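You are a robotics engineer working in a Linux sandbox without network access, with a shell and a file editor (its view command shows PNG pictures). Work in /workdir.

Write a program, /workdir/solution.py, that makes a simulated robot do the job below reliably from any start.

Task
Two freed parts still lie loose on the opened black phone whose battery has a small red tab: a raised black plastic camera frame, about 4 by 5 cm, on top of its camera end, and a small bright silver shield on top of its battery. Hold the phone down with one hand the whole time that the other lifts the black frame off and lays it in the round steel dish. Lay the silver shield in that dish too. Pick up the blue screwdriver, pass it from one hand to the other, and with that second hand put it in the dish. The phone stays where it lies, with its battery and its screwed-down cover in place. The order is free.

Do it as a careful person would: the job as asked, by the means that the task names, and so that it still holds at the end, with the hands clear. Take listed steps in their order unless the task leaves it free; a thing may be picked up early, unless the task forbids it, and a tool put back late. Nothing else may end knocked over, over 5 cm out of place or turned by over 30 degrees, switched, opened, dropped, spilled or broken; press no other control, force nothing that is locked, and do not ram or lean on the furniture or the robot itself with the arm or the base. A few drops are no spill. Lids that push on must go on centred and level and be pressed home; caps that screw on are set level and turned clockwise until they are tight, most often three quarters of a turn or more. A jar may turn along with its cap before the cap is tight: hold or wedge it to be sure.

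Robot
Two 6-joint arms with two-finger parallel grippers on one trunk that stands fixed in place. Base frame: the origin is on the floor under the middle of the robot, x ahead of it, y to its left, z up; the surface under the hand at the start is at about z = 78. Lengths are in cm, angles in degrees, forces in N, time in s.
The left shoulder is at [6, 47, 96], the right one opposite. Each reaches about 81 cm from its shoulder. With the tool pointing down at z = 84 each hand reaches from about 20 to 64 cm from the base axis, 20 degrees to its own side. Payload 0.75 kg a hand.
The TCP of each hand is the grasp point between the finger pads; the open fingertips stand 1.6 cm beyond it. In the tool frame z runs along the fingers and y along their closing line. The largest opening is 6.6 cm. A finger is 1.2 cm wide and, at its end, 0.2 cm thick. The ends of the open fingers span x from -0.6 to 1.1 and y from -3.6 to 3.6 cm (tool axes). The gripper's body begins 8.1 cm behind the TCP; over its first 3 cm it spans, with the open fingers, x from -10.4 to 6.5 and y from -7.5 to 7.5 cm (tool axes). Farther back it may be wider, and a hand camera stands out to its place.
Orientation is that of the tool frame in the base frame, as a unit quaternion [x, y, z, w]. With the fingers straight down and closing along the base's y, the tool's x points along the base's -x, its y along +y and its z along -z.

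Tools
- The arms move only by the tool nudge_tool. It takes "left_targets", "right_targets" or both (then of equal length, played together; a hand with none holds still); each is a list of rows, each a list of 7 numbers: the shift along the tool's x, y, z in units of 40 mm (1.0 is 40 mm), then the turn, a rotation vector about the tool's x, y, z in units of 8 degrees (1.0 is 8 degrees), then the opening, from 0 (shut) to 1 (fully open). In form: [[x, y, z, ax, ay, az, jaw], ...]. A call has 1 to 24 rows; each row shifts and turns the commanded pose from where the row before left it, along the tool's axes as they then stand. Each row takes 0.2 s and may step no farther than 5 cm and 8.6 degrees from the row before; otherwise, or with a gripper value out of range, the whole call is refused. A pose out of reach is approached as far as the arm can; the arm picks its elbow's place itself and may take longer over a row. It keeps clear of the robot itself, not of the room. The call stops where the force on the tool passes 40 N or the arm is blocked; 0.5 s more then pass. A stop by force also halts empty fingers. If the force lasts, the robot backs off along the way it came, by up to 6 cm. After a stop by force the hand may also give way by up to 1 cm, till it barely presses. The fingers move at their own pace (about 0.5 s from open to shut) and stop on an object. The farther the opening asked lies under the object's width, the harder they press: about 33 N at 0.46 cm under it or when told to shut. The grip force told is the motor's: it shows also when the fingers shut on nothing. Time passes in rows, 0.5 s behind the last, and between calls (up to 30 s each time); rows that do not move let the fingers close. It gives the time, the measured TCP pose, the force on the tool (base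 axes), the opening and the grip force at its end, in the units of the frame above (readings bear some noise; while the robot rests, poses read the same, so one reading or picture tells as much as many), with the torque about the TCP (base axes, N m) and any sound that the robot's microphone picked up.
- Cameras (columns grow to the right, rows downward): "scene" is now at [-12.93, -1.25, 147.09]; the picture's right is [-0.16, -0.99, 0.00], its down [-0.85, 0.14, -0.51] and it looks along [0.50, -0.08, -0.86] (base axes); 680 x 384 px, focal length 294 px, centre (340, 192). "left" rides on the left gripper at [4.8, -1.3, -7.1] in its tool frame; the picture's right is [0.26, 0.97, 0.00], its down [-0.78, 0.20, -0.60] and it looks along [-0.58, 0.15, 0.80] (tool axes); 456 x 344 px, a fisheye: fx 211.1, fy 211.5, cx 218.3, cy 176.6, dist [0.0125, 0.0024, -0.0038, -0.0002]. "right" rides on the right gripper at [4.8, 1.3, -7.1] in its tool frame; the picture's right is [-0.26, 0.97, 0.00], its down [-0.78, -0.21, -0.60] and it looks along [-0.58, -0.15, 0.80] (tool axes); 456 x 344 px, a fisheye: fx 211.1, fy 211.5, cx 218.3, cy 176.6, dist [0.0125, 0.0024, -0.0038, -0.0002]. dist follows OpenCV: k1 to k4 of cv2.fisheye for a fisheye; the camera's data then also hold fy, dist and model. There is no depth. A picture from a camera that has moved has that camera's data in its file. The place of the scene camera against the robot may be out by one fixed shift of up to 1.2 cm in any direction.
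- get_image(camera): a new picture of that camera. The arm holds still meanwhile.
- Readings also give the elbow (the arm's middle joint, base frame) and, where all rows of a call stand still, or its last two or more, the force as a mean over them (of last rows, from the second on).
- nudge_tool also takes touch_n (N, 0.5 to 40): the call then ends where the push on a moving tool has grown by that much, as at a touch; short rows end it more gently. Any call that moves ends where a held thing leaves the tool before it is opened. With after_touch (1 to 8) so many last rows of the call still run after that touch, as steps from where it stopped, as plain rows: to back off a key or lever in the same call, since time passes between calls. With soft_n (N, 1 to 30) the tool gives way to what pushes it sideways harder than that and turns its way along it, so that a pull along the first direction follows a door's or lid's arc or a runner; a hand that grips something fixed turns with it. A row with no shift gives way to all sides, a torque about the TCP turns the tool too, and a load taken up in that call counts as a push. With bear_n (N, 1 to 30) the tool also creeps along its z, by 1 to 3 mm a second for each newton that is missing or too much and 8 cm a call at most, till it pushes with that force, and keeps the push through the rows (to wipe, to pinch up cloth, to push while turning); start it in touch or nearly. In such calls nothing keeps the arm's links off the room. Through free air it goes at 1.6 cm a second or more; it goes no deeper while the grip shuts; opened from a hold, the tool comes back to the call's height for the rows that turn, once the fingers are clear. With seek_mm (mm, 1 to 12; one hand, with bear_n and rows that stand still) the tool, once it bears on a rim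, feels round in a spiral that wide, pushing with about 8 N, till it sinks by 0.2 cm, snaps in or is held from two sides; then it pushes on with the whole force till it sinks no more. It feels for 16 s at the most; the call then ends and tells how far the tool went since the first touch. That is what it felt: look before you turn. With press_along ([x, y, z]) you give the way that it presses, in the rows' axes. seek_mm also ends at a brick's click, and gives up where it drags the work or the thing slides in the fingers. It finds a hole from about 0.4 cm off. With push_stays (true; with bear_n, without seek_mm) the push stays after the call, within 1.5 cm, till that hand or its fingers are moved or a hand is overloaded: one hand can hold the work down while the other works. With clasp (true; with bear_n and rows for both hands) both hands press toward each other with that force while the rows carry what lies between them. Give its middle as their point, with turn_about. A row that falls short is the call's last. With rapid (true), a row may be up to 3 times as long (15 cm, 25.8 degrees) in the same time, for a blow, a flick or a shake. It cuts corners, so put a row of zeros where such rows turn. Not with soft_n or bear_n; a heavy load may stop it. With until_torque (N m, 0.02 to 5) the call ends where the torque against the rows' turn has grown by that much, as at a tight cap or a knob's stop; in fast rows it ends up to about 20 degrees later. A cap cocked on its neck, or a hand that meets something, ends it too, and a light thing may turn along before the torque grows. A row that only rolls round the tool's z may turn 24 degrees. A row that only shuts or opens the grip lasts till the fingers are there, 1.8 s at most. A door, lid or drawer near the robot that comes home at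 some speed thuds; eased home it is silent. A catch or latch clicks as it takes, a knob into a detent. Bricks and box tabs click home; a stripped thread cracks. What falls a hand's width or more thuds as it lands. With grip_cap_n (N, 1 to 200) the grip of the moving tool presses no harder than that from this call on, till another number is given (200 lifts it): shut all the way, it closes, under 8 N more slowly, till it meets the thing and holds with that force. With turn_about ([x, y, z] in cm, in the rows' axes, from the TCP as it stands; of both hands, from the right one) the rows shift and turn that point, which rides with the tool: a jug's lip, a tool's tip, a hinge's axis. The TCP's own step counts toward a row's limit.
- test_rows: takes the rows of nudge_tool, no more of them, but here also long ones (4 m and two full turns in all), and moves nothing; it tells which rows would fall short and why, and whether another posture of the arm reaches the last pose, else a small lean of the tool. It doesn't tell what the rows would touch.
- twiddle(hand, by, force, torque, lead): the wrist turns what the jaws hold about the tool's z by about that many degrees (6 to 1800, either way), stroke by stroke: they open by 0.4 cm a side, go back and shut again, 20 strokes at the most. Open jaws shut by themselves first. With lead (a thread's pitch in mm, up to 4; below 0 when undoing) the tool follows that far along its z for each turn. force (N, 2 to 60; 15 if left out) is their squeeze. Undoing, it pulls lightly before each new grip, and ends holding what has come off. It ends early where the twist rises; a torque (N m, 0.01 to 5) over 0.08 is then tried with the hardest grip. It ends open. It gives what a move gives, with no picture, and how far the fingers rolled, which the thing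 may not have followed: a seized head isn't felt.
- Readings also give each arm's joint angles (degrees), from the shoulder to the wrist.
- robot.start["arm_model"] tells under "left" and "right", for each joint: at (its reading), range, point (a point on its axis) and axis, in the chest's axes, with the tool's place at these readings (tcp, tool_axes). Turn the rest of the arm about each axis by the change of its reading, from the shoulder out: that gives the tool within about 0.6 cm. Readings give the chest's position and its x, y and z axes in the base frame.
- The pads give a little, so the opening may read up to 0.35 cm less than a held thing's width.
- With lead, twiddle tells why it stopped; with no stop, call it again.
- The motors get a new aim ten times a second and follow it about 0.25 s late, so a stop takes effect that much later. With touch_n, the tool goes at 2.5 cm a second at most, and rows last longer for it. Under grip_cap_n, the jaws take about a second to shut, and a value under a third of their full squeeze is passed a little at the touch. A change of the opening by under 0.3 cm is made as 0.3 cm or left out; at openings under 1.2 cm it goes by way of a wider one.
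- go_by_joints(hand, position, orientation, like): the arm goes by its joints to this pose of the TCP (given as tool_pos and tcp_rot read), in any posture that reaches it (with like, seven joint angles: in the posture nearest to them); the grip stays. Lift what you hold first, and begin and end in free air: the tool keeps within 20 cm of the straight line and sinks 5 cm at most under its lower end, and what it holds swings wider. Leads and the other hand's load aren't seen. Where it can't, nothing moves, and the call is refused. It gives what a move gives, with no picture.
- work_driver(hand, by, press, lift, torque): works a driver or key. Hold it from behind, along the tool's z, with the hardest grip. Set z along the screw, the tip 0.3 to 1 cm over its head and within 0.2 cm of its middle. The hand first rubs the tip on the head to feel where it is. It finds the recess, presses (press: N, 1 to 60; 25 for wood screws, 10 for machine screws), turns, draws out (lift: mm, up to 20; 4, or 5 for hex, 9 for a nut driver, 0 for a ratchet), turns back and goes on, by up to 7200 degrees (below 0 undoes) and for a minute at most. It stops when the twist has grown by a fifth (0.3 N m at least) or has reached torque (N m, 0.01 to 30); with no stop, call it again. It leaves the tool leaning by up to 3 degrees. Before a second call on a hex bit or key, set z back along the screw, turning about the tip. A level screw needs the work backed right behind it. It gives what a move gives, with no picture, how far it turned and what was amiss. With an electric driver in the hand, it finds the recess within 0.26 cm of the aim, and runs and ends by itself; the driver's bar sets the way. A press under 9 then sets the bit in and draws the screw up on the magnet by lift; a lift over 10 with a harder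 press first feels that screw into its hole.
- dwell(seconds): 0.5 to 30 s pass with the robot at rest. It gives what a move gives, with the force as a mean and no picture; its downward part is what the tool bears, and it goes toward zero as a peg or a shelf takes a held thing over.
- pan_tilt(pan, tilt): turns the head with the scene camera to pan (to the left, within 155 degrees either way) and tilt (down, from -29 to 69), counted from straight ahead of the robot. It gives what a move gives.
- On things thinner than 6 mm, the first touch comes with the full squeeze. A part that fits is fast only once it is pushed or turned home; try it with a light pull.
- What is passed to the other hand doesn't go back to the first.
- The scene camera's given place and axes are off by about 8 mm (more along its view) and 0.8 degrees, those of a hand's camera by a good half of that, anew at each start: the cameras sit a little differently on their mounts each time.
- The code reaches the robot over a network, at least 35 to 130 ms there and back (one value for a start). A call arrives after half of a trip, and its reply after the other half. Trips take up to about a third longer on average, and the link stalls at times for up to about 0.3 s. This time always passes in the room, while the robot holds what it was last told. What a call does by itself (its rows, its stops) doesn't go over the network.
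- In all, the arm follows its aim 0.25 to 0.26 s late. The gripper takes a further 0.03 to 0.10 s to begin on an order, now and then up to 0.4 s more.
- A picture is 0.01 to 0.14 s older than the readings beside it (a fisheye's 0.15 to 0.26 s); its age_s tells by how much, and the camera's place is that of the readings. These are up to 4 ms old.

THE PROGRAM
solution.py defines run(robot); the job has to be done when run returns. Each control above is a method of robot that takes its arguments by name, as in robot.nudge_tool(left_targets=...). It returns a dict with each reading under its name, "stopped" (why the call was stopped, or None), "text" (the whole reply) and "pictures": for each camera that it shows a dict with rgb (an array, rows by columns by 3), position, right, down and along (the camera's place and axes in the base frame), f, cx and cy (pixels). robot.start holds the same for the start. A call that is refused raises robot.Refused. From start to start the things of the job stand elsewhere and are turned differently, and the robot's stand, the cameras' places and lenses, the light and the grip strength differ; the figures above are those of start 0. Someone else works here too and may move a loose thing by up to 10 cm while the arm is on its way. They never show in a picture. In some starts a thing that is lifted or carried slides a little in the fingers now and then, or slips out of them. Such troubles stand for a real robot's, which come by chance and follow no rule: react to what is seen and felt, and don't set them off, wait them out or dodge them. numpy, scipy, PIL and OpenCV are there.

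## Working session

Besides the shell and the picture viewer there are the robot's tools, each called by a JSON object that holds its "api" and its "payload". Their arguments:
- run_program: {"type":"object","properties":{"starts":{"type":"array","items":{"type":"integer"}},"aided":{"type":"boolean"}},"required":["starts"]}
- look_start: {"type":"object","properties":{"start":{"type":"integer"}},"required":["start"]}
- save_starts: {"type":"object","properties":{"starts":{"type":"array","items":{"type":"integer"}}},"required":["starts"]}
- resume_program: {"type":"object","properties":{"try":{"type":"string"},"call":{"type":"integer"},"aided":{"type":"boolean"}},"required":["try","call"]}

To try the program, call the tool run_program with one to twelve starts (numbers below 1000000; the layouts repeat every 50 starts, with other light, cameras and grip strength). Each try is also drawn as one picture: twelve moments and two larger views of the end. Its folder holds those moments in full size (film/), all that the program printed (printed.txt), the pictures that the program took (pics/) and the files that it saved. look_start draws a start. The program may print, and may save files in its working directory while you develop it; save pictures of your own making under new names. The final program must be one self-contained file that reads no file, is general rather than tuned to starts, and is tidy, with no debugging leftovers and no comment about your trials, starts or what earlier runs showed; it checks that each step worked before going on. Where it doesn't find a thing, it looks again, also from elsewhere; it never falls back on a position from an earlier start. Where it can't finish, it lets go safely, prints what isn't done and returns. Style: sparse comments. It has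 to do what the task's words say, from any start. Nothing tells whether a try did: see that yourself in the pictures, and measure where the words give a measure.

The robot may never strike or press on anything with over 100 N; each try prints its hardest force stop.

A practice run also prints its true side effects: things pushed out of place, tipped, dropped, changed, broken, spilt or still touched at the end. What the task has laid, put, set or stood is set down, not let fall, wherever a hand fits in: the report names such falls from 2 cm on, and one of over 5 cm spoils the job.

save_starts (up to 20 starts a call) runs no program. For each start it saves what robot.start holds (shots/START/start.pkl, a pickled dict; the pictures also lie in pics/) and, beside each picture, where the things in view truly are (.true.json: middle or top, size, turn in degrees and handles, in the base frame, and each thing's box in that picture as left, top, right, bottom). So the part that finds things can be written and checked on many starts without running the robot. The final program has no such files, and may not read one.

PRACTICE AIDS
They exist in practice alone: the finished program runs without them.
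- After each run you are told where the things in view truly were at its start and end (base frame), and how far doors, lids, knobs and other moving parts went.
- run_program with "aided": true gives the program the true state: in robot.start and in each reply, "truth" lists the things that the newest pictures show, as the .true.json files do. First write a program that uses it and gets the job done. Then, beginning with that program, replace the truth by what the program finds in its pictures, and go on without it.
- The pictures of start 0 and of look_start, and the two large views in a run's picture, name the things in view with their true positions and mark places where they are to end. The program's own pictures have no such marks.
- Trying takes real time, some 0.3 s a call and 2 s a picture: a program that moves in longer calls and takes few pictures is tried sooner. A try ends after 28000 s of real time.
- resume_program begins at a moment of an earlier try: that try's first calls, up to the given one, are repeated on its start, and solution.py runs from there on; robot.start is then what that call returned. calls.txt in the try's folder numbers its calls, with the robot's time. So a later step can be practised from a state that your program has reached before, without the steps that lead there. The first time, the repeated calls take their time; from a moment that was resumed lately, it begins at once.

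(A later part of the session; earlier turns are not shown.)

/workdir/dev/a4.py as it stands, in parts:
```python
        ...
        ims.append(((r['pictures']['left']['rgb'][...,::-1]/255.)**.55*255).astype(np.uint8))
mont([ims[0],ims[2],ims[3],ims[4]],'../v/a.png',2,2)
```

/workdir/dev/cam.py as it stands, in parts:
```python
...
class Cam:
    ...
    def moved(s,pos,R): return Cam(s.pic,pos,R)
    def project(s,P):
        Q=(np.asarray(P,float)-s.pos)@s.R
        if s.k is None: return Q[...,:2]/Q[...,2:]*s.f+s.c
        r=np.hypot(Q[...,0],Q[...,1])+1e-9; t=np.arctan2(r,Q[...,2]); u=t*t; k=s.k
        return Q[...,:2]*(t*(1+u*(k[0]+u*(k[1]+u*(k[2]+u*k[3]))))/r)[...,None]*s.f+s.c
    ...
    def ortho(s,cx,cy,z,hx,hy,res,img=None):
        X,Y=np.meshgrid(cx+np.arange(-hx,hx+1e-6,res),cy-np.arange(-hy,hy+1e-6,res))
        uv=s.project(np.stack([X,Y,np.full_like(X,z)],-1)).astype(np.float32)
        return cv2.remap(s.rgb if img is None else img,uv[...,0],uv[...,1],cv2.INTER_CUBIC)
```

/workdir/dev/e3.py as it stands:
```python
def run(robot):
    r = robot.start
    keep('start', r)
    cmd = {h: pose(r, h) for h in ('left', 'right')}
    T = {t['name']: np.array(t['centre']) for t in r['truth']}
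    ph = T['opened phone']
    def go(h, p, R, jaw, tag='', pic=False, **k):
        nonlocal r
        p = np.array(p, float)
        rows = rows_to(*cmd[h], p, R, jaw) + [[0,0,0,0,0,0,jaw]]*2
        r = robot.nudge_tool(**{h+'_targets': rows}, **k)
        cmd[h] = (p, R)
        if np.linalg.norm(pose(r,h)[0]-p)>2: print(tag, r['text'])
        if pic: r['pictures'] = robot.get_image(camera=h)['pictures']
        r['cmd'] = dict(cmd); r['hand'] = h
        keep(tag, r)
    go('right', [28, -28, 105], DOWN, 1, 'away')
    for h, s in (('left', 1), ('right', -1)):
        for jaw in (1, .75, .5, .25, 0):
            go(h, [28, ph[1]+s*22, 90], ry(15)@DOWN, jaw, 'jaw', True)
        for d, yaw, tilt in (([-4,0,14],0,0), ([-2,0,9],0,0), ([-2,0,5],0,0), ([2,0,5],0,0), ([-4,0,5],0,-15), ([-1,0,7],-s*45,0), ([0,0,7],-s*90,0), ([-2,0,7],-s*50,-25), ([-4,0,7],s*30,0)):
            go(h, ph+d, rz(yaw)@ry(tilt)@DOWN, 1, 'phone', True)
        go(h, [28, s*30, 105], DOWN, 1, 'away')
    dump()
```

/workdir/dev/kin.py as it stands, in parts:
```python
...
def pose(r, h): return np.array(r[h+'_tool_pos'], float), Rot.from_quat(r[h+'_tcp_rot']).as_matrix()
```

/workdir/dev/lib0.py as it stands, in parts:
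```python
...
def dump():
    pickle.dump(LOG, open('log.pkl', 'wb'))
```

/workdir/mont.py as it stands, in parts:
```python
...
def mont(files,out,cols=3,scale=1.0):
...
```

View /workdir/v/a.png

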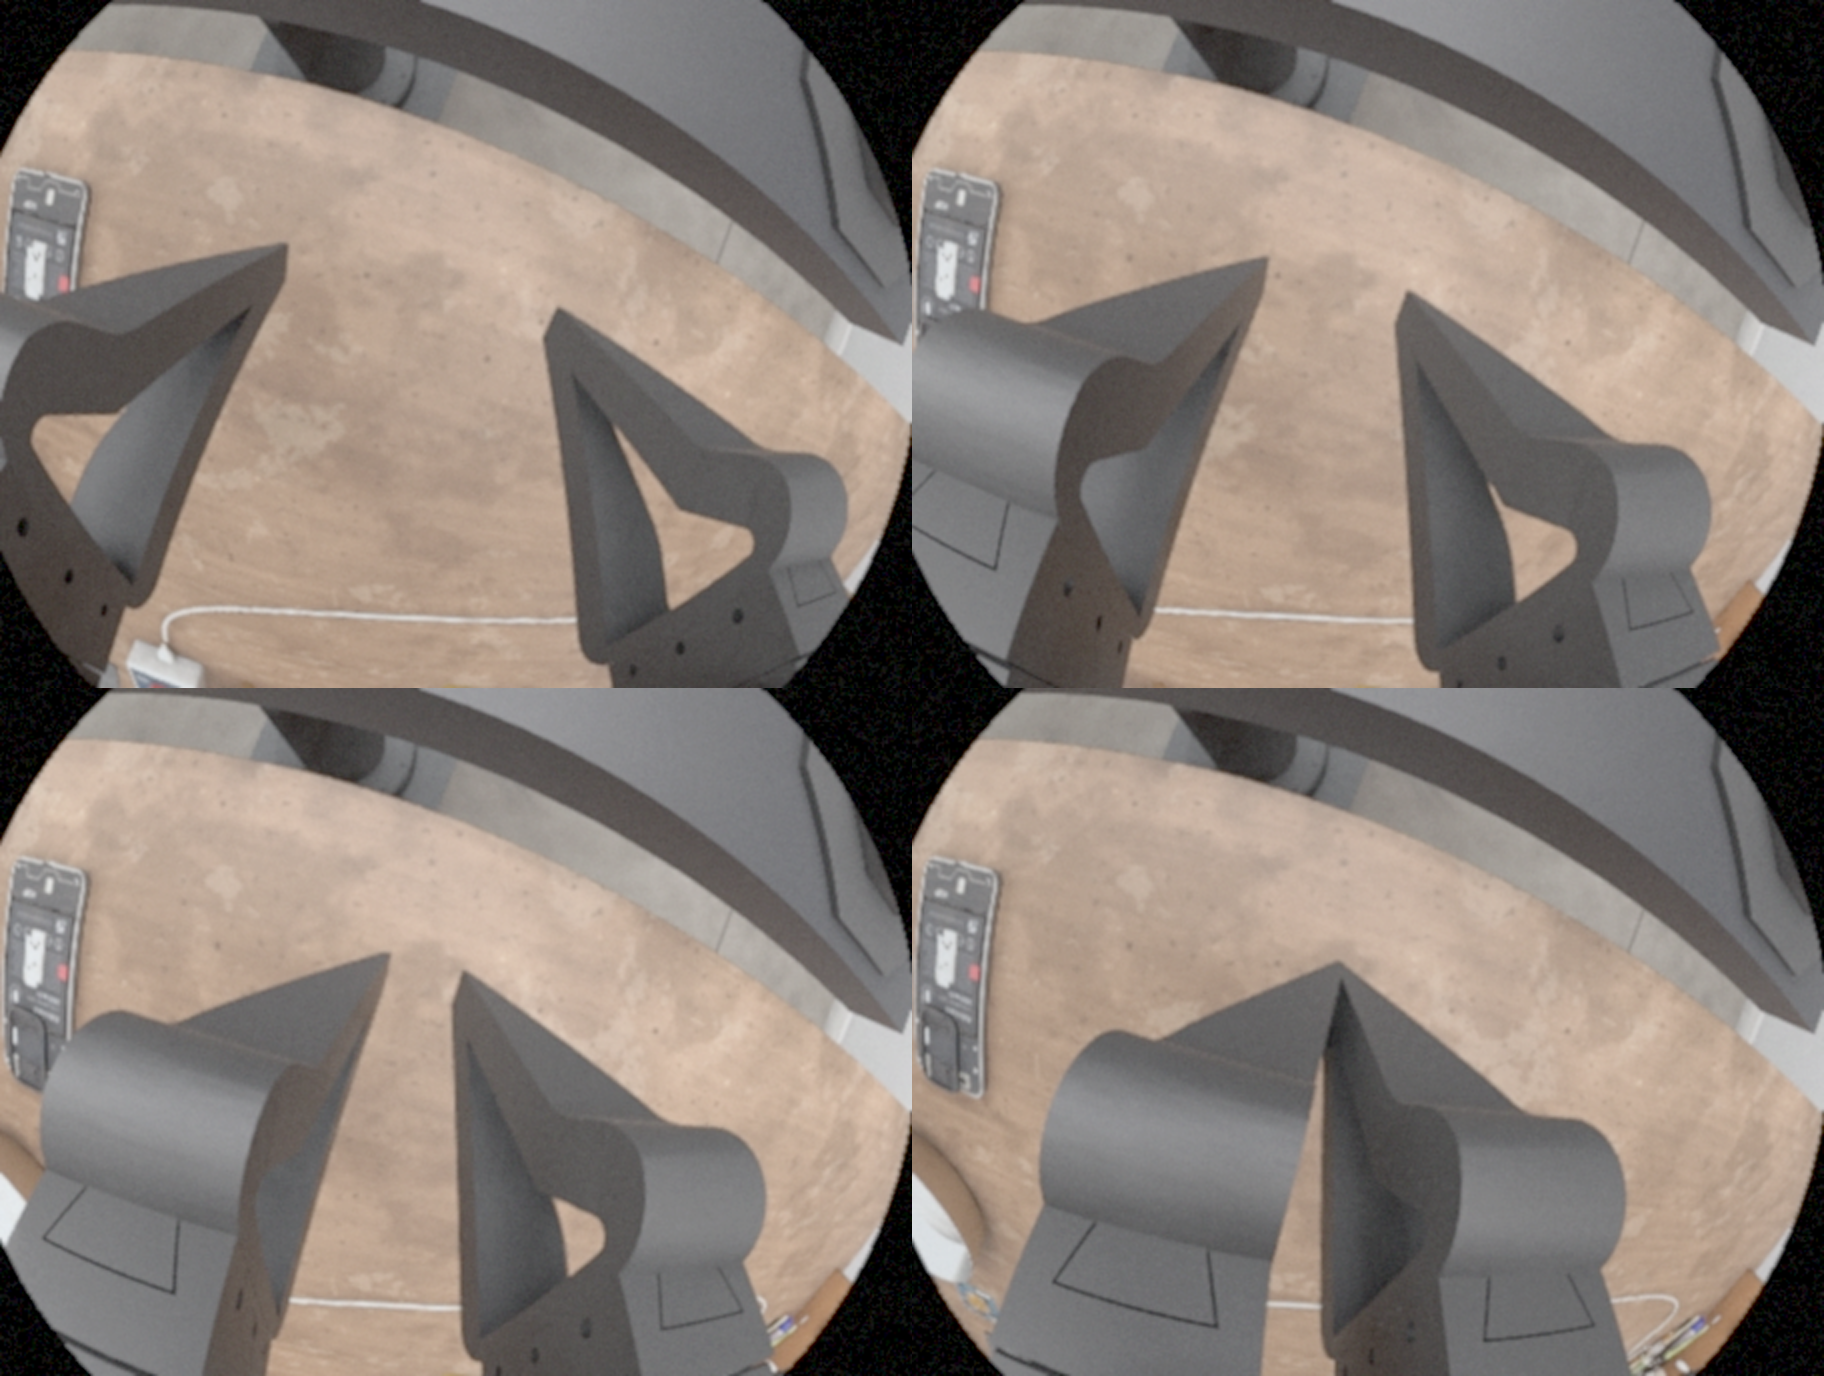

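```bash
cd /workdir/dev; cat > a5.py <<'E'
from cam import *; from kin import *
from scipy.optimize import least_squares
L=pickle.load(open('../runs/005_start2/log.pkl','rb'))
rs=[r for t,r in L if t=='jaw' and r['hand']=='left']
r=rs[0];p,R=pose(r,'left');c=Cam(r['pictures']['left']);c=c.moved(R.T@(c.pos-p),R.T@c.R);print(c.pos,c.R.T.round(3))
pts={'tipnear':(1,{6.59:(557,308),3.29:(496,291),1.7:(463,282),0:(427,274)}),
'tipfar':(1,{6.59:(544,340),3.29:(483,323),1.7:(453,315)}),
'basefar':(1,{6.59:(581,650),3.29:(504,655),1.7:(464,657)}),
'bulgestart':(1,{6.59:(706,450),3.29:(618,436),1.7:(558,428),0:(484,417)}),
'junction':(1,{6.59:(770,570),3.29:(681,571),1.7:(620,581),0:(528,587)}),
'junction_out':(1,{6.59:(832,560),3.29:(778,568),1.7:(742,572),0:(689,578)}),
'hole':(1,{6.59:(737,616),3.29:(646,633),1.7:(586,640)}),
'-tipnear':(-1,{6.59:(287,243),3.29:(356,257),1.7:(390,265),0:(427,274)}),
'-tipfar':(-1,{6.59:(286,276),3.29:(350,290)}),
'-bulgestart':(-1,{6.59:(125,333),3.29:(238,365),1.7:(320,382),0:(403,397)}),
'-junction':(-1,{3.29:(146,520),1.7:(238,546),0:(362,570)}),
'-junction_out':(-1,{1.7:(42,490),0:(135,517)}),
}
for n,(s,o) in pts.items():
    f=lambda P:np.concatenate([c.project(P+[0,s*w/2,0])-(np.array(uv)/2-.25) for w,uv in o.items()])
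    q=least_squares(f,[0,0,0.]);print(n,q.x,np.abs(q.fun).max().round(2))
for n in ('left','right'):
  for s in range(0,12):
    d=pickle.load(open(f'../shots/{s}/start.pkl','rb'));p,R=pose(d,n);c=Cam(d['pictures'][n]);print(n,s,R.T@(c.pos-p),(R.T@c.R)[:,2].round(3),c.f,c.c,c.k,d[n+'_grip_width'],d['pictures'][n]['rgb'].shape) if s<5 else 0
E
python3 a5.py
```

```text
[ 4.88 -1.37 -7.12] [[ 0.26  0.97 -0.  ]
 [-0.78  0.2  -0.6 ]
 [-0.58  0.15  0.8 ]]
tipnear [ 0.73 -0.5   1.63] 0.42
tipfar [-0.18 -0.5   1.57] 0.98
basefar [-2.77  0.29 -5.29] 0.97
bulgestart [ 1.99 -0.08 -3.99] 1.37
junction [ 1.96  0.17 -5.81] 3.58
junction_out [ 1.93  1.98 -5.83] 2.26
hole [ 1.07  0.34 -6.08] 0.14
-tipnear [ 0.76 -0.52  1.6 ] 0.37
-tipfar [-0.28 -0.56  1.93] 0.17
-bulgestart [ 1.91 -0.99 -3.89] 4.45
-junction [ 2.01 -1.17 -5.88] 2.15
-junction_out [ 2.21 -2.78 -6.02] 2.57
left 0 [ 4.74 -1.16 -7.15] [-0.58  0.15  0.8 ] [211.1 211.5] [218.3 176.6] [ 0.01  0.   -0.   -0.  ] 6.6 (344, 456, 3)
left 1 [ 4.72 -1.33 -7.12] [-0.58  0.15  0.8 ] [211.1 211.5] [218.3 176.6] [ 0.01  0.   -0.   -0.  ] 6.6 (344, 456, 3)
left 2 [ 4.85 -1.41 -7.13] [-0.58  0.15  0.8 ] [211.1 211.5] [218.3 176.6] [ 0.01  0.   -0.   -0.  ] 6.59 (344, 456, 3)
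left 3 [ 4.94 -1.23 -7.16] [-0.58  0.15  0.8 ] [211.1 211.5] [218.3 176.6] [ 0.01  0.   -0.   -0.  ] 6.59 (344, 456, 3)
left 4 [ 4.79 -1.21 -7.14] [-0.58  0.15  0.8 ] [211.1 211.5] [218.3 176.6] [ 0.01  0.   -0.   -0.  ] 6.59 (344, 456, 3)
right 0 [ 4.75  1.28 -7.09] [-0.58 -0.15  0.8 ] [211.1 211.5] [218.3 176.6] [ 0.01  0.   -0.   -0.  ] 6.6 (344, 456, 3)
right 1 [ 4.82  1.19 -7.08] [-0.58 -0.15  0.8 ] [211.1 211.5] [218.3 176.6] [ 0.01  0.   -0.   -0.  ] 6.6 (344, 456, 3)
right 2 [ 4.89  1.29 -7.11] [-0.57 -0.15  0.8 ] [211.1 211.5] [218.3 176.6] [ 0.01  0.   -0.   -0.  ] 6.59 (344, 456, 3)
right 3 [ 4.81  1.4  -7.12] [-0.58 -0.15  0.8 ] [211.1 211.5] [218.3 176.6] [ 0.01  0.   -0.   -0.  ] 6.59 (344, 456, 3)
right 4 [ 4.7   1.32 -7.09] [-0.58 -0.15  0.8 ] [211.1 211.5] [218.3 176.6] [ 0.01  0.   -0.   -0.  ] 6.59 (344, 456, 3)
```

```bash
cd /workdir/dev; cat > reg.py <<'E'
from cam import *
HX,HY=8.4,4.8
def grid(res):
    return np.meshgrid(np.arange(-HX,HX+1e-6,res),-np.arange(-HY,HY+1e-6,res))
def rrect(X,Y,cx,cy,hx,hy,r):
    a=np.abs(X-cx)-hx+r;b=np.abs(Y-cy)-hy+r
    return np.hypot(np.maximum(a,0),np.maximum(b,0))+np.minimum(np.maximum(a,b),0)-r
def synth(res=.02):
    X,Y=grid(res);T=np.full(X.shape,.55,np.float32)
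    def put(v,*a): 
        k=np.clip(.5-rrect(X,Y,*a)/res,0,1);T[:]=T*(1-k)+v*k
    put(.85,0,0,7.3,3.58,.9);put(.3,0,0,7.1,3.38,.7);put(.3,4.9,-.5,2.85,2,.7);put(.9,-1.5,0,1.8,.85,0)
    return T
def finger_mask(cam,p,R,w,grow=5):
    m=np.zeros(cam.rgb.shape[:2],np.uint8)
    parts=[[(.8,0,1.65),(-.3,0,1.65),(.8,.2,1.6),(-.3,.2,1.6),(2,.4,-3.9),(2,2.5,-3.9),(-2.9,.7,-5.3),(-2.9,2,-5.3)],
           [(2,.4,-3.8),(2,2.5,-3.8),(2.8,.4,-4.4),(2.8,2.5,-4.4),(2.8,.4,-5.5),(2.8,2.5,-5.5),(2,.6,-7.5),(2,2.5,-7.5),(-2.9,.7,-5.3),(-2.9,.7,-7.5)]]
    for s in (1,-1):
        for P in parts:
            P=np.array(P,float);P[:,1]=s*(P[:,1]+w/2)
            t=np.linspace(0,1,6)[:,None,None,None];Q=(P[:,None]*t+P[None]*(1-t)).reshape(-1,3)
            cv2.fillConvexPoly(m,cv2.convexHull(np.clip(cam.project(Q@R.T+p),-2000,2000).astype(np.int32)),1)
    m=cv2.dilate(m,np.ones((2*grow+1,)*2,np.uint8))
    yy,xx=np.indices(m.shape)
    m[np.hypot(xx-cam.c[0],yy-cam.c[1])>228]=1
    return (1-m).astype(np.float32)
def rectify(cam,img,valid,res,z=0):
    X,Y=grid(res);P=np.stack([X,Y,np.full_like(X,z)],-1)
    uv=cam.project(P).astype(np.float32)
    return P,uv,cv2.remap(img,uv[...,0],uv[...,1],cv2.INTER_CUBIC),cv2.remap(valid,uv[...,0],uv[...,1],cv2.INTER_LINEAR)
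def align(cam,valid,T0,W0,levels=((.1,.6),(.1,.3),(.1,.15),(.05,.08))):
    g=cam.rgb.astype(np.float32).mean(2)/255
    for li,(res,sig) in enumerate(levels):
        X,Y=grid(res);T=cv2.resize(T0,X.shape[::-1],interpolation=cv2.INTER_AREA) if 0 else cv2.remap(cv2.GaussianBlur(T0,(0,0),res/.02*.5),((X+HX)/.02).astype(np.float32),((HY-Y)/.02).astype(np.float32),1)
        W=cv2.remap(W0,((X+HX)/.02).astype(np.float32),((HY-Y)/.02).astype(np.float32),1)
        for it in range(12):
            P,uv,I,V=rectify(cam,g,valid,res)
            V=V*W
            B=lambda a,s=sig:cv2.GaussianBlur(a,(0,0),s/res)
            n=B(V)+1e-4;n2=B(V,sig*4+.2)+1e-4
            a=B(I*V)/n-B(I*V,sig*4+.2)/n2;b=B(T*V)/n-B(T*V,sig*4+.2)/n2
            m=(V>.5)&(n>.6)
            gain=(a[m]@b[m])/(b[m]@b[m]);gain=max(gain,.5*a[m].std()/b[m].std());a=a/gain
            gy,gx=np.gradient((a+b)/2,res);gy=-gy
            d=P[m]-cam.pos
            G=np.stack([gx[m],gy[m],-(gx[m]*d[:,0]+gy[m]*d[:,1])/d[:,2]],1)
            Jm=np.hstack([G,np.cross(P[m],G)]);e=(a-b)[m]
            w=1/(1+(e/(2*np.sqrt(np.mean(e*e))))**2)
            H=Jm.T@(Jm*w[:,None]);H+=np.diag([1e-4,1e-4,1e-3,1,1,.01] if li else [0,0,.05,10,10,1])*np.trace(H[:2,:2])*.01
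            x=np.linalg.solve(H,Jm.T@(w*e))
            Q=Rot.from_rotvec(-x[3:]).as_matrix();cam=cam.moved(Q@cam.pos-x[:3],Q@cam.R)
            if np.abs(x[:3]).max()<.002 and np.abs(x[3:]).max()<3e-4:break
    return cam,np.corrcoef(a[m],b[m])[0,1]
def locate(cam,valid,T0):
    res=.2;g=cam.rgb.astype(np.float32).mean(2)/255
    I=cam.ortho(0,0,0,HX+4,HY+4,res,cv2.GaussianBlur(g,(0,0),1));V=np.clip(cam.ortho(0,0,0,HX+4,HY+4,res,valid),0,1)
    T=cv2.GaussianBlur(T0,(0,0),10)[::10,::10]
    s=cv2.matchTemplate(T,T,cv2.TM_CCOEFF_NORMED)
    C=lambda a,b:cv2.matchTemplate(a,b,cv2.TM_CCORR);O=np.ones_like(T)
    n=C(V,O)+1e-3;mi=C(I*V,O)/n;mt=C(V,T)/n
    s=(C(I*V,T)/n-mi*mt)/np.sqrt(np.maximum((C(I*I*V,O)/n-mi**2)*(C(V,T*T)/n-mt**2),1e-8))
    j,i=np.unravel_index(s.argmax(),s.shape)
    return cam.moved(cam.pos-[i*res-4,4-j*res,0],cam.R)
E
cat > a6.py <<'E'
from reg import *; from kin import *; import sys; sys.path.append('..'); from mont import mont
T0=synth();X,Y=grid(.02);W0=(rrect(X,Y,0,0,7.3,3.6,.9)<.6).astype(np.float32)
V=[]
for s in (2,4,9):
    L=pickle.load(open(f'../runs/005_start{s}/log.pkl','rb'))
    ph=np.array([t for t in L[0][1]['truth'] if t['name']=='opened phone'][0]['centre']);ph[2]=78.7
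    for t,r in L:
        if t!='phone':continue
        h=r['hand'];c=Cam(r['pictures'][h]);p,R=pose(r,h);v=finger_mask(c,p,R,r[h+'_grip_width'],14)
        c0=c.moved(c.pos-ph,c.R);V.append(dict(s=s,h=h,c0=c0,c=locate(c0,v,T0),v=v,r=r,ph=ph))
for it in range(4):
    acc=0;n=1e-3
    for d in V:
        d['c'],d['q']=align(d['c'],d['v'],T0,W0) if it==0 else align(d['c'],d['v'],T0,W0,((.1,.15),(.05,.07)))
        P,uv,I,v=rectify(d['c'],d['c'].rgb.astype(np.float32)/255,d['v'],.02)
        w=v*(10/np.linalg.norm(P-d['c'].pos,axis=-1))**6*(d['c'].pos[2]/np.linalg.norm(P-d['c'].pos,axis=-1))**4*(d['q']>.6)
        acc=acc+I*w[...,None];n=n+w
    A=(acc/n[...,None]).astype(np.float32);T0=A.mean(2)
    W0=((rrect(X,Y,0,0,7.3,3.6,.9)<.1)&(rrect(X,Y,4.9,-.5,2.85,2,.7)>.3)).astype(np.float32)
    print(np.array([d['q'] for d in V]))
np.save('tmpl.npy',A);pickle.dump(V,open('V.pkl','wb'))
im=(np.clip(A[...,::-1],0,1)*255).astype(np.uint8);im=cv2.resize(im,None,fx=2,fy=2,interpolation=cv2.INTER_CUBIC)
for x in range(-8,9):
    for y in range(-4,5): cv2.circle(im,(int((x+HX)*100),int((HY-y)*100)),2,(0,255,0),-1)
    cv2.putText(im,str(x),(int((x+HX)*100),20),0,.6,(0,255,0),2)
for y in range(-4,5): cv2.putText(im,str(y),(5,int((HY-y)*100)),0,.6,(0,255,0),2)
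cv2.imwrite('../v/a.png',im)
E
rm ../v/a.png; time python3 a6.py | tail -3
```

```text
[-0.11 -0.19 -0.07 -0.05 -0.12 -0.05 -0.07 -0.03 -0.07 -0.12 -0.03 -0.1  -0.14 -0.16 -0.08 -0.09 -0.11 -0.05 -0.17 -0.19 -0.12 -0.12 -0.14 -0.02 -0.05 -0.11 -0.03 -0.09 -0.08 -0.04 -0.13 -0.06 -0.1
 -0.12 -0.18 -0.04 -0.1  -0.12  0.   -0.1  -0.08 -0.06 -0.05 -0.04 -0.09 -0.1  -0.08 -0.05 -0.06 -0.07 -0.16 -0.15 -0.16 -0.09]/workdir/dev/reg.py:43: RuntimeWarning: invalid value encountered in scalar divide
  gain=(a[m]@b[m])/(b[m]@b[m]);gain=max(gain,.5*a[m].std()/b[m].std());a=a/gain
/workdir/dev/reg.py:43: RuntimeWarning: divide by zero encountered in scalar divide
  gain=(a[m]@b[m])/(b[m]@b[m]);gain=max(gain,.5*a[m].std()/b[m].std());a=a/gain
numpy/_core/_methods.py:222: RuntimeWarning: Degrees of freedom <= 0 for slice
  ret = _var(a, axis=axis, dtype=dtype, out=out, ddof=ddof,
numpy/_core/_methods.py:180: RuntimeWarning: invalid value encountered in divide
  arrmean = um.true_divide(arrmean, div, out=arrmean,
numpy/_core/_methods.py:214: RuntimeWarning: invalid value encountered in divide
  ret = ret.dtype.type(ret / rcount)
numpy/_core/fromnumeric.py:3860: RuntimeWarning: Mean of empty slice.
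  return _methods._mean(a, axis=axis, dtype=dtype,
numpy/_core/_methods.py:144: RuntimeWarning: invalid value encountered in divide
  ret = ret.dtype.type(ret / rcount)
Traceback (most recent call last):
  File "/workdir/dev/a6.py", line 14, in <module>
    d['c'],d['q']=align(d['c'],d['v'],T0,W0) if it==0 else align(d['c'],d['v'],T0,W0,((.1,.15),(.05,.07)))
                                                           ~~~~~^^^^^^^^^^^^^^^^^^^^^^^^^^^^^^^^^^^^^^^^^^
  File "/workdir/dev/reg.py", line 50, in align
    x=np.linalg.solve(H,Jm.T@(w*e))
numpy.linalg.LinAlgError: Singular matrix

real	0m16.091s
user	0m16.064s
sys	0m0.436s
```

View /workdir/v/a.png

```text
The path /workdir/v/a.png does not exist. Please provide a valid path.
```

```bash
cd /workdir/dev; sed -i 's/Q=Rot.from_rotvec(-x\[3:\]).as_matrix();cam=cam.moved(Q@cam.pos-x\[:3\],Q@cam.R)/Q=Rot.from_rotvec(x[3:]).as_matrix();cam=cam.moved(Q@cam.pos+x[:3],Q@cam.R)/' reg.py; time python3 a6.py 2>&1| tail -4
```

```text
[0.97 0.98 0.98 0.97 0.97 0.99 0.96 0.97 0.98 0.96 0.98 0.98 0.99 0.96 0.98 0.96 0.97 0.98 0.97 0.98 0.98 0.97 0.97 0.99 0.96 0.98 0.98 0.96 0.98 0.98 0.98 0.94 0.98 0.97 0.97 0.98 0.98 0.98 0.98
 0.97 0.97 0.99 0.97 0.97 0.98 0.98 0.99 0.98 0.99 0.96 0.99 0.97 0.97 0.99]
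[0.97 0.98 0.98 0.97 0.98 0.99 0.96 0.97 0.98 0.96 0.98 0.99 0.99 0.96 0.98 0.96 0.97 0.98 0.97 0.98 0.98 0.97 0.97 0.99 0.96 0.98 0.98 0.96 0.98 0.99 0.98 0.95 0.98 0.97 0.97 0.98 0.98 0.98 0.98
 0.97 0.97 0.99 0.97 0.97 0.98 0.98 0.99 0.99 0.99 0.97 0.99 0.97 0.97 0.99]
real	0m31.250s
user	0m31.375s
sys	0m1.060s
```

View /workdir/v/a.png

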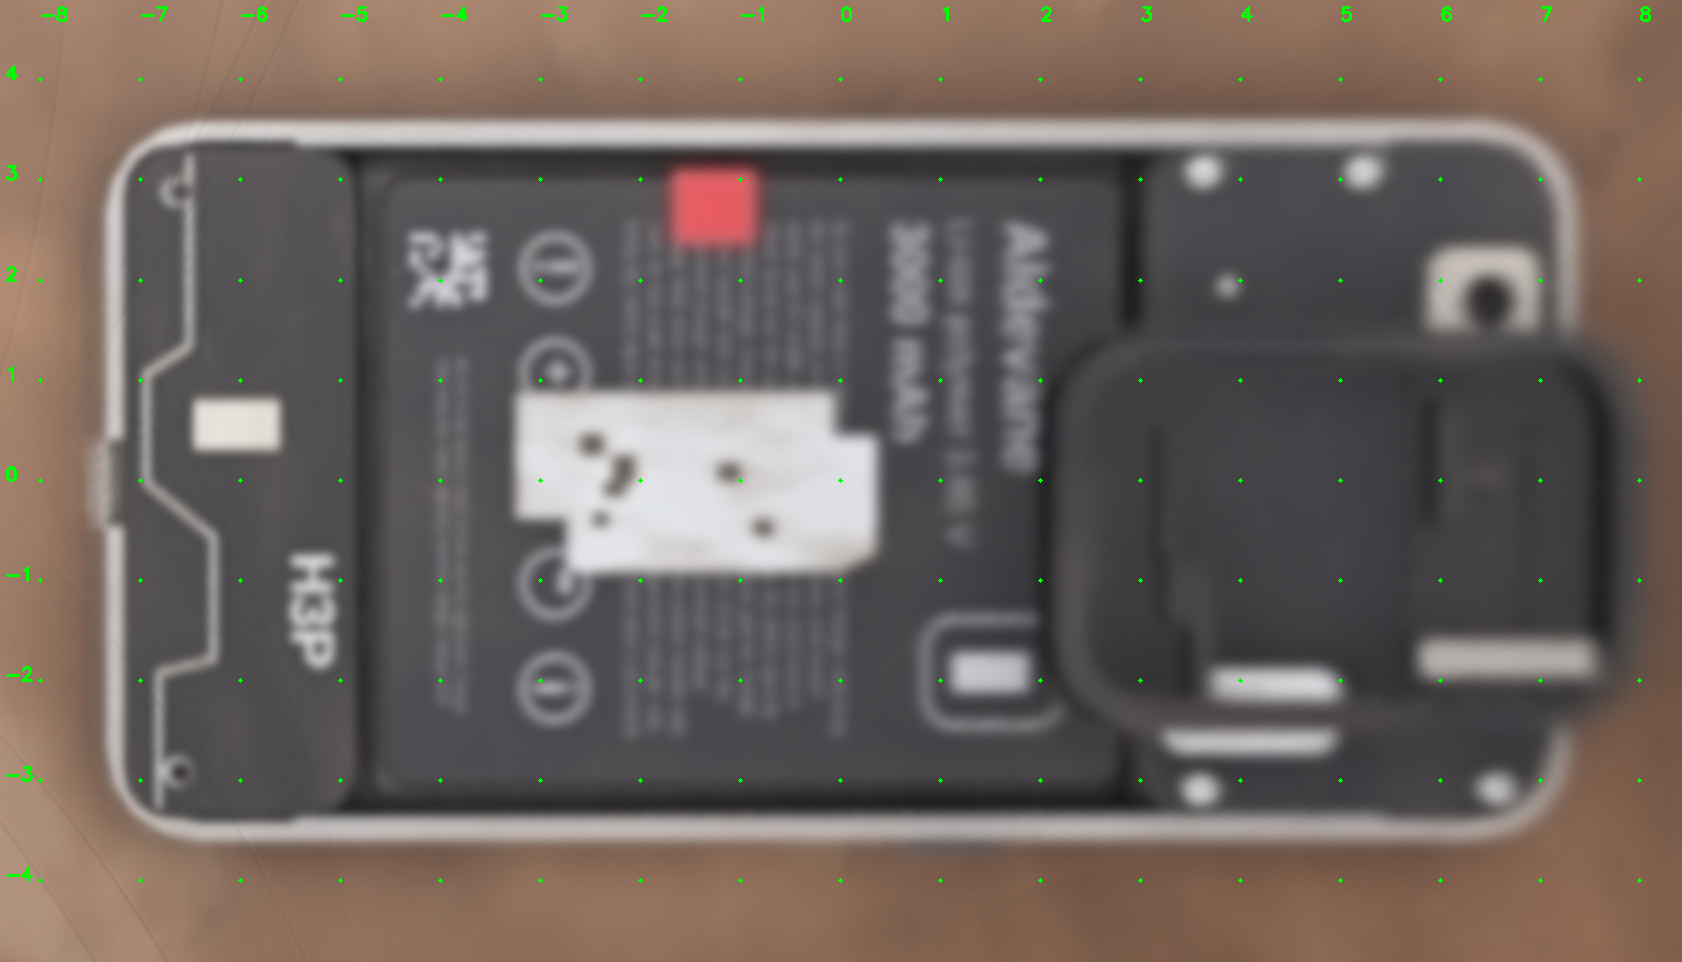

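```bash
cd /workdir/dev; cat > fing.py <<'E'
from cam import *
from scipy.optimize import least_squares
from scipy.ndimage import map_coordinates
def edge_points(g,a,b,n,reach,side):
    """subpixel dark->bright edges across the polyline a (n x 2) along normals b"""
    t=np.arange(-reach,reach+.01,.25)
    S=a[:,None]+b[:,None]*t[None,:,None]
    v=map_coordinates(g,[S[...,1],S[...,0]],order=1,mode='nearest')
    d=v[:,8:]-v[:,:-8];k=d.argmax(1);ok=(k>0)&(k<d.shape[1]-1)&(d.max(1)>.08)
    i=np.arange(len(a));k=np.clip(k,1,d.shape[1]-2)
    den=d[i,k-1]-2*d[i,k]+d[i,k+1];off=.5*(d[i,k-1]-d[i,k+1])/np.minimum(den,-1e-9)
    return a+b*(t[k+4]+off*.25)[:,None],ok
E
cat > a7.py <<'E'
from fing import *; from kin import *; import sys; sys.path.append('..'); from mont import mont
# model lines of the +y finger at zero opening: (P0,P1,t0,t1)
def lines(x):
    near=np.array([.75,0,1.6]);far=np.array([x[0],x[1],x[2]]);out0=near+[0,x[3],0]
    return [(out0,np.array([x[4],x[5],-2.0])),(near,far),(far,np.array([x[6],x[7],-4.0]))]
x=np.array([-.25,0,1.6,.1,1.55,1.6,-2.3,.6])
obs=[];cams={}
for s in (2,4,9):
    L=pickle.load(open(f'../runs/005_start{s}/log.pkl','rb'))
    for t,r in L:
        if t!='jaw' or r[r['hand']+'_grip_width']<3:continue
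        h=r['hand'];p,R=pose(r,h);c=Cam(r['pictures'][h]);c=c.moved(R.T@(c.pos-p),R.T@c.R)
        obs.append((s,h,c,r[h+'_grip_width'],cv2.GaussianBlur(c.rgb[...,0].astype(np.float32)/255,(0,0),.7)));cams[s,h]=np.zeros(6)
def cm(c,d): return c.moved(c.pos+d[:3],Rot.from_rotvec(d[3:]).as_matrix()@c.R)
def samples(x,w):
    out=[]
    for sg in (1,-1):
        for k,(a,b) in enumerate(lines(x)):
            t=(np.linspace(.25,.75,4) if k==1 else np.linspace(.06,.9,14))[:,None]
            f=lambda t:((a+(b-a)*t)+[0,w/2,0])*[1,sg,1]
            out.append((f(t),f(t+.01),np.full(len(t),-sg)))
    return [np.concatenate(z) for z in zip(*out)]
def proj(c,x,w):
    A,B,sg=samples(x,w);a=c.project(A);d=c.project(B)-a;d/=np.linalg.norm(d,axis=1)[:,None]
    n=np.stack([-d[:,1],d[:,0]],1)*sg[:,None]
    n[14:32]*=-1;n[46:]*=-1
    return a,n
keys=list(cams)
for reach in (20,10,5,4,4):
    E=[]
    for s,h,c,w,g in obs:
        a,n=proj(cm(c,cams[s,h]),x,w);e,ok=edge_points(g,a,n,0,reach,0);E.append((e,ok))
    def f(z):
        res=[]
        for (s,h,c,w,g),(e,ok) in zip(obs,E):
            k=keys.index((s,h));a,n=proj(cm(c,z[8+6*k:14+6*k]),z[:8] if reach<10 else x,w);res.append((((e-a)*n).sum(1))*ok)
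        return np.concatenate(res+[z[8:].reshape(-1,6)[:,3:].ravel()*100,z[8:].reshape(-1,6)[:,:3].ravel()*1,(z[:8]-x)*.3])
    q=least_squares(f,np.r_[x,np.concatenate([cams[k] for k in keys])],loss='cauchy',f_scale=1 if reach>6 else .4)
    x=q.x[:8]
    for k,key in enumerate(keys):cams[key]=q.x[8+6*k:14+6*k]
    print(reach,x.round(3),np.median(np.abs(q.fun)),np.mean(np.abs(q.fun)>1))
for k in keys:print(k,cams[k][:3],np.degrees(cams[k][3:]))
ims=[]
for (s,h,c,w,g),(e,ok) in list(zip(obs,E))[::3]:
    im=cv2.resize(c.rgb[...,::-1],None,fx=2,fy=2,interpolation=cv2.INTER_CUBIC);a,n=proj(cm(c,cams[s,h]),x,w)
    for u in a:cv2.circle(im,tuple(np.round(u*2+.5).astype(int)),1,(0,255,0),-1)
    ims.append(im[180:600,130:800])
mont(ims[:4],'../v/a.png',2);pickle.dump(cams,open('mounts.pkl','wb'))
E
rm ../v/a.png; time python3 a7.py
```

```text
20 [-0.25  0.    1.6   0.1   1.55  1.6  -2.3   0.6 ] 0.198981160778684 0.017558528428093644
10 [-0.25  0.    1.6   0.1   1.55  1.6  -2.3   0.6 ] 0.21199400229717372 0.017558528428093644
5 [-0.19 -0.01  1.6   0.25  1.48  1.78 -2.27  0.57] 0.17558235044353637 0.0016722408026755853
4 [-0.2  -0.01  1.62  0.24  1.48  1.79 -2.28  0.57] 0.17545092409475743 0.002508361204013378
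4 [-0.2  -0.01  1.62  0.24  1.48  1.79 -2.27  0.57] 0.1766494949731896 0.002508361204013378
(2, 'left') [ 0.03  0.42 -0.06] [-0.47  0.11 -0.16]
(2, 'right') [-0.12 -0.17  0.09] [ 0.07 -0.3  -0.15]
(4, 'left') [-0.12 -0.29  0.07] [ 0.01 -0.25 -0.06]
(4, 'right') [ 0.4   0.05 -0.2 ] [ 0.49  0.05 -0.44]
(9, 'left') [ 0.07  0.02 -0.29] [ 0.02  0.03 -0.21]
(9, 'right') [ 0.02 -0.3   0.16] [0.4  0.07 0.5 ]
real	0m7.509s
user	0m11.436s
sys	0m0.099s
```

View /workdir/v/a.png

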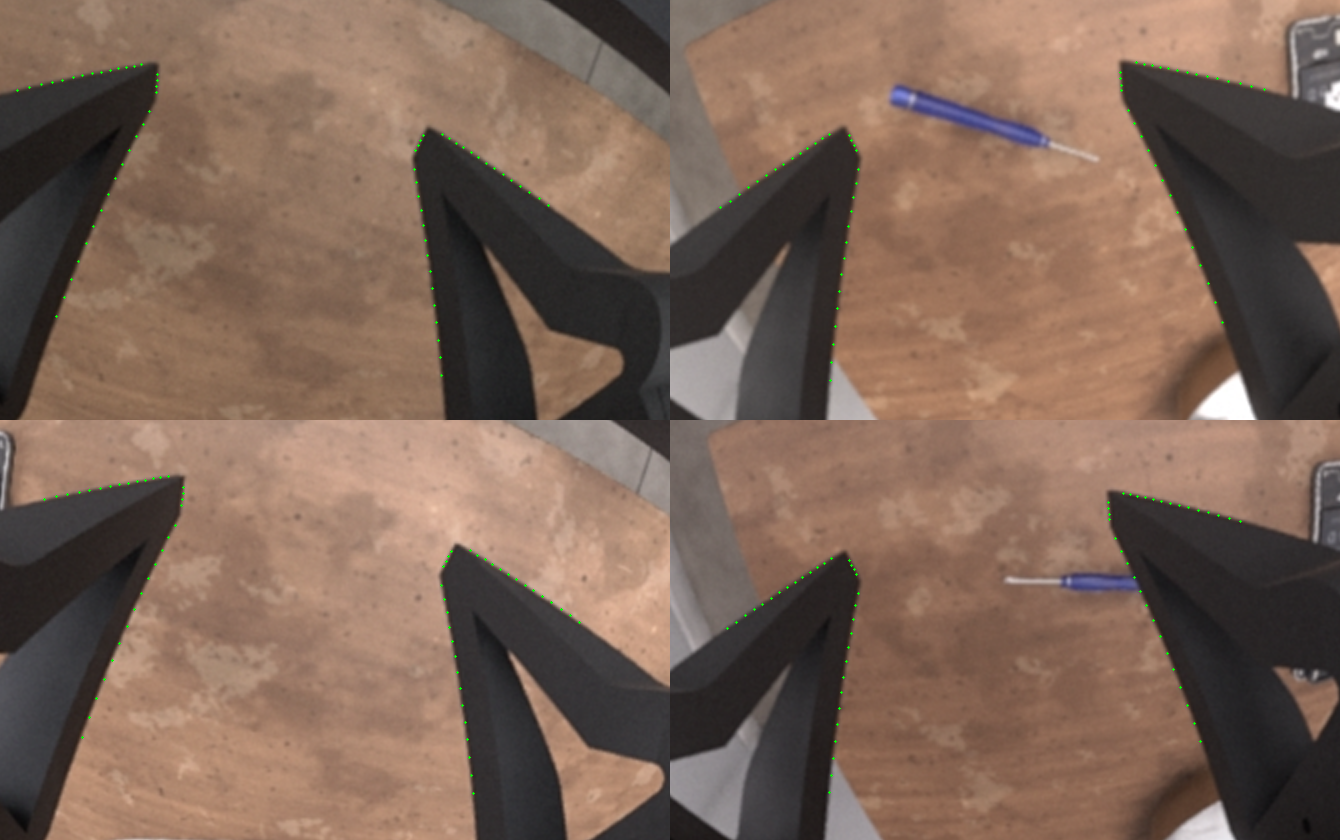

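```bash
cd /workdir/dev; cat > a8.py <<'E'
from cam import *; from kin import *
V=pickle.load(open('V.pkl','rb'));M=pickle.load(open('mounts.pkl','rb'))
for d in V:
    h=d['h'];r=d['r'];p,R=pose(r,h);c=Cam(r['pictures'][h]);m=M[d['s'],h]
    mp=R.T@(c.pos-p)+m[:3];mR=Rot.from_rotvec(m[3:]).as_matrix()@R.T@c.R
    Rt=d['c'].R@mR.T;pt=d['c'].pos+d['ph']-Rt@mp
    print(d['s'],h[0],'dp',pt-p,'rot base',Rot.from_matrix(Rt@R.T).as_rotvec(degrees=True),'q',np.array(r[h+'_joint angles'])[J].round(0))
E
python3 a8.py
```

```text
2 l dp [0.41 0.19 0.24] rot base [1.72 3.3  5.62] q [61. 40. 55.  0. 85. 61.]
2 l dp [0.3  0.37 0.22] rot base [1.34 3.01 5.77] q [60. 44. 55.  0. 80. 59.]
2 l dp [0.23 0.54 0.18] rot base [0.89 2.7  5.98] q [59. 47. 59.  0. 74. 59.]
2 l dp [0.22 0.58 0.18] rot base [-0.03  2.76  5.73] q [56. 52. 48.  0. 79. 56.]
2 l dp [ 0.28  0.85 -0.01] rot base [-0.04  2.36  6.43] q [ 66.  42.  73. -15.  61.  72.]
2 l dp [0.2  0.8  0.17] rot base [-0.23  2.67  5.62] q [58. 46. 56. -0. 77. 13.]
2 l dp [0.25 0.93 0.17] rot base [-0.72  3.1   5.48] q [ 58.  48.  54.   0.  78. -32.]
2 l dp [ 0.4   1.11 -0.12] rot base [-1.59  3.95  5.94] q [61. 32. 89. -8. 36. 16.]
2 l dp [0.35 0.4  0.15] rot base [1.8  2.8  6.06] q [61. 43. 64. -0. 73. 91.]
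2 r dp [-0.61  0.27  0.59] rot base [4.4  1.65 0.35] q [61. 40. 55. -0. 85. 61.]
2 r dp [-0.7   0.51  0.49] rot base [3.87 1.05 0.2 ] q [59. 44. 55. -0. 80. 60.]
2 r dp [-0.74  0.61  0.48] rot base [3.56 0.76 0.01] q [59. 47. 58. -0. 74. 59.]
2 r dp [-0.72  0.57  0.43] rot base [3.55 0.75 0.09] q [56. 53. 48. -0. 79. 56.]
2 r dp [-0.87  0.59  0.34] rot base [ 3.3   1.36 -0.01] q [ 66.  43.  73. -16.  61.  73.]
2 r dp [-0.61  0.22  0.42] rot base [5.42 1.2  0.18] q [58. 47. 56. -0. 77. 14.]
2 r dp [-0.5   0.23  0.39] rot base [5.13 1.25 0.23] q [ 58.  48.  53.  -0.  79. -32.]
2 r dp [-0.45  0.27  0.54] rot base [ 4.52  0.45 -0.33] q [61. 33. 89. -8. 36. 16.]
2 r dp [-0.67  0.8   0.45] rot base [ 2.61  1.36 -0.2 ] q [61. 43. 63. -1. 74. 91.]
4 l dp [-0.36 -0.6  -0.08] rot base [-2.16  2.6   1.16] q [58. 30. 73.  0. 77. 58.]
4 l dp [-0.34 -0.38 -0.13] rot base [-2.47  2.16  1.49] q [56. 35. 73.  0. 72. 56.]
4 l dp [-0.29 -0.22 -0.12] rot base [-2.54  1.91  1.86] q [56. 38. 76.  0. 66. 56.]
4 l dp [-0.29 -0.17 -0.1 ] rot base [-2.97  1.88  1.64] q [53. 42. 68.  0. 70. 53.]
4 l dp [-0.44  0.1  -0.34] rot base [-1.95  2.4   2.  ] q [ 63.  34.  88. -17.  54.  73.]
4 l dp [-0.23 -0.18 -0.1 ] rot base [-3.77  2.46  1.47] q [56. 37. 74.  0. 69. 10.]
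4 l dp [-0.17 -0.19 -0.08] rot base [-3.88  2.65  1.36] q [ 55.  38.  72.   0.  70. -35.]
4 l dp [0.17 0.28 0.03] rot base [-2.89  1.58  2.29] q [ 58.  26. 101.  -6.  30.  12.]
4 l dp [-0.37 -0.37 -0.17] rot base [-1.5   1.95  1.89] q [58. 34. 79. -0. 66. 88.]
4 r dp [-0.18  0.36  0.1 ] rot base [ 0.92 -1.49  2.02] q [ 63.  58.  21.   0. 100.  63.]
4 r dp [-0.28  0.42  0.05] rot base [ 0.7  -1.87  2.18] q [62. 62. 23.  0. 95. 62.]
4 r dp [-0.28  0.47  0.06] rot base [ 0.43 -1.96  2.44] q [62. 61. 32.  0. 87. 62.]
4 r dp [-0.31  0.51  0.1 ] rot base [ 0.42 -1.99  2.17] q [60. 69. 15.  0. 95. 60.]
4 r dp [-0.38  0.63  0.26] rot base [ 0.49 -1.49  3.07] q [ 70.  51.  58. -15.  69.  75.]
4 r dp [-0.29  0.28  0.03] rot base [ 2.36 -1.45  2.51] q [63. 58. 35. -0. 88. 18.]
4 r dp [-0.37  0.35  0.02] rot base [ 1.7  -1.22  2.42] q [ 62.  60.  30.  -0.  90. -28.]
4 r dp [-0.53  0.57  0.19] rot base [ 1.62 -1.96  3.26] q [ 65.  39.  78. -10.  41.  21.]
4 r dp [-0.21  0.54  0.03] rot base [-0.45 -1.58  2.41] q [65. 52. 46. -0. 82. 95.]
9 l dp [-0.67 -0.97  0.09] rot base [-2.62  1.93  8.76] q [58. 29. 73.  0. 77. 58.]
9 l dp [-0.6  -0.79  0.1 ] rot base [-2.92  1.73  9.09] q [56. 35. 73.  0. 72. 56.]
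9 l dp [-0.58 -0.68  0.16] rot base [-3.08  1.46  9.37] q [56. 38. 76.  0. 66. 56.]
9 l dp [-0.54 -0.6   0.09] rot base [-3.25  1.32  9.28] q [53. 42. 68.  0. 69. 52.]
9 l dp [-0.79 -0.47 -0.07] rot base [-4.59  1.97  9.21] q [ 64.  34.  88. -16.  54.  72.]
9 l dp [-0.49 -0.49  0.11] rot base [-4.2   1.56  9.12] q [56. 37. 74. -0. 69. 10.]
9 l dp [-0.36 -0.45  0.12] rot base [-4.62  1.57  9.  ] q [ 55.  38.  72.   0.  70. -35.]
9 l dp [-0.15 -0.14  0.37] rot base [-5.86  3.36  9.16] q [ 57.  26. 101.  -6.  30.  12.]
9 l dp [-0.63 -0.84  0.04] rot base [-2.35  1.64  9.39] q [58. 34. 79. -0. 66. 88.]
9 r dp [ 0.36 -0.7  -0.67] rot base [-3.4  -1.33 -1.43] q [ 63.  57.  23.   0. 100.  63.]
9 r dp [ 0.37 -0.52 -0.28] rot base [-2.6  -2.04 -1.1 ] q [62. 60. 26.  0. 93. 62.]
9 r dp [ 0.39 -0.41 -0.25] rot base [-2.89 -2.11 -0.57] q [62. 61. 34.  0. 86. 62.]
9 r dp [-0.17 -1.37 -1.88] rot base [-4.84 -0.45 -1.37] q [60. 67. 16.  0. 95. 60.]
9 r dp [0.91 0.75 1.16] rot base [ 0.01 -3.23 -0.02] q [ 69.  50.  58. -15.  68.  74.]
9 r dp [ 0.33 -0.59 -0.34] rot base [-1.67 -1.83 -0.58] q [62. 58. 34. -0. 87. 17.]
9 r dp [ 0.29 -0.7  -0.33] rot base [-2.16 -1.49 -0.81] q [ 61.  61.  28.  -0.  91. -29.]
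9 r dp [ 0.23 -0.23 -0.45] rot base [-0.95 -1.7   0.82] q [ 65.  39.  78. -10.  41.  21.]
9 r dp [ 0.57 -0.34 -0.25] rot base [-3.61 -2.13 -0.5 ] q [65. 53. 44. -0. 82. 94.]
```

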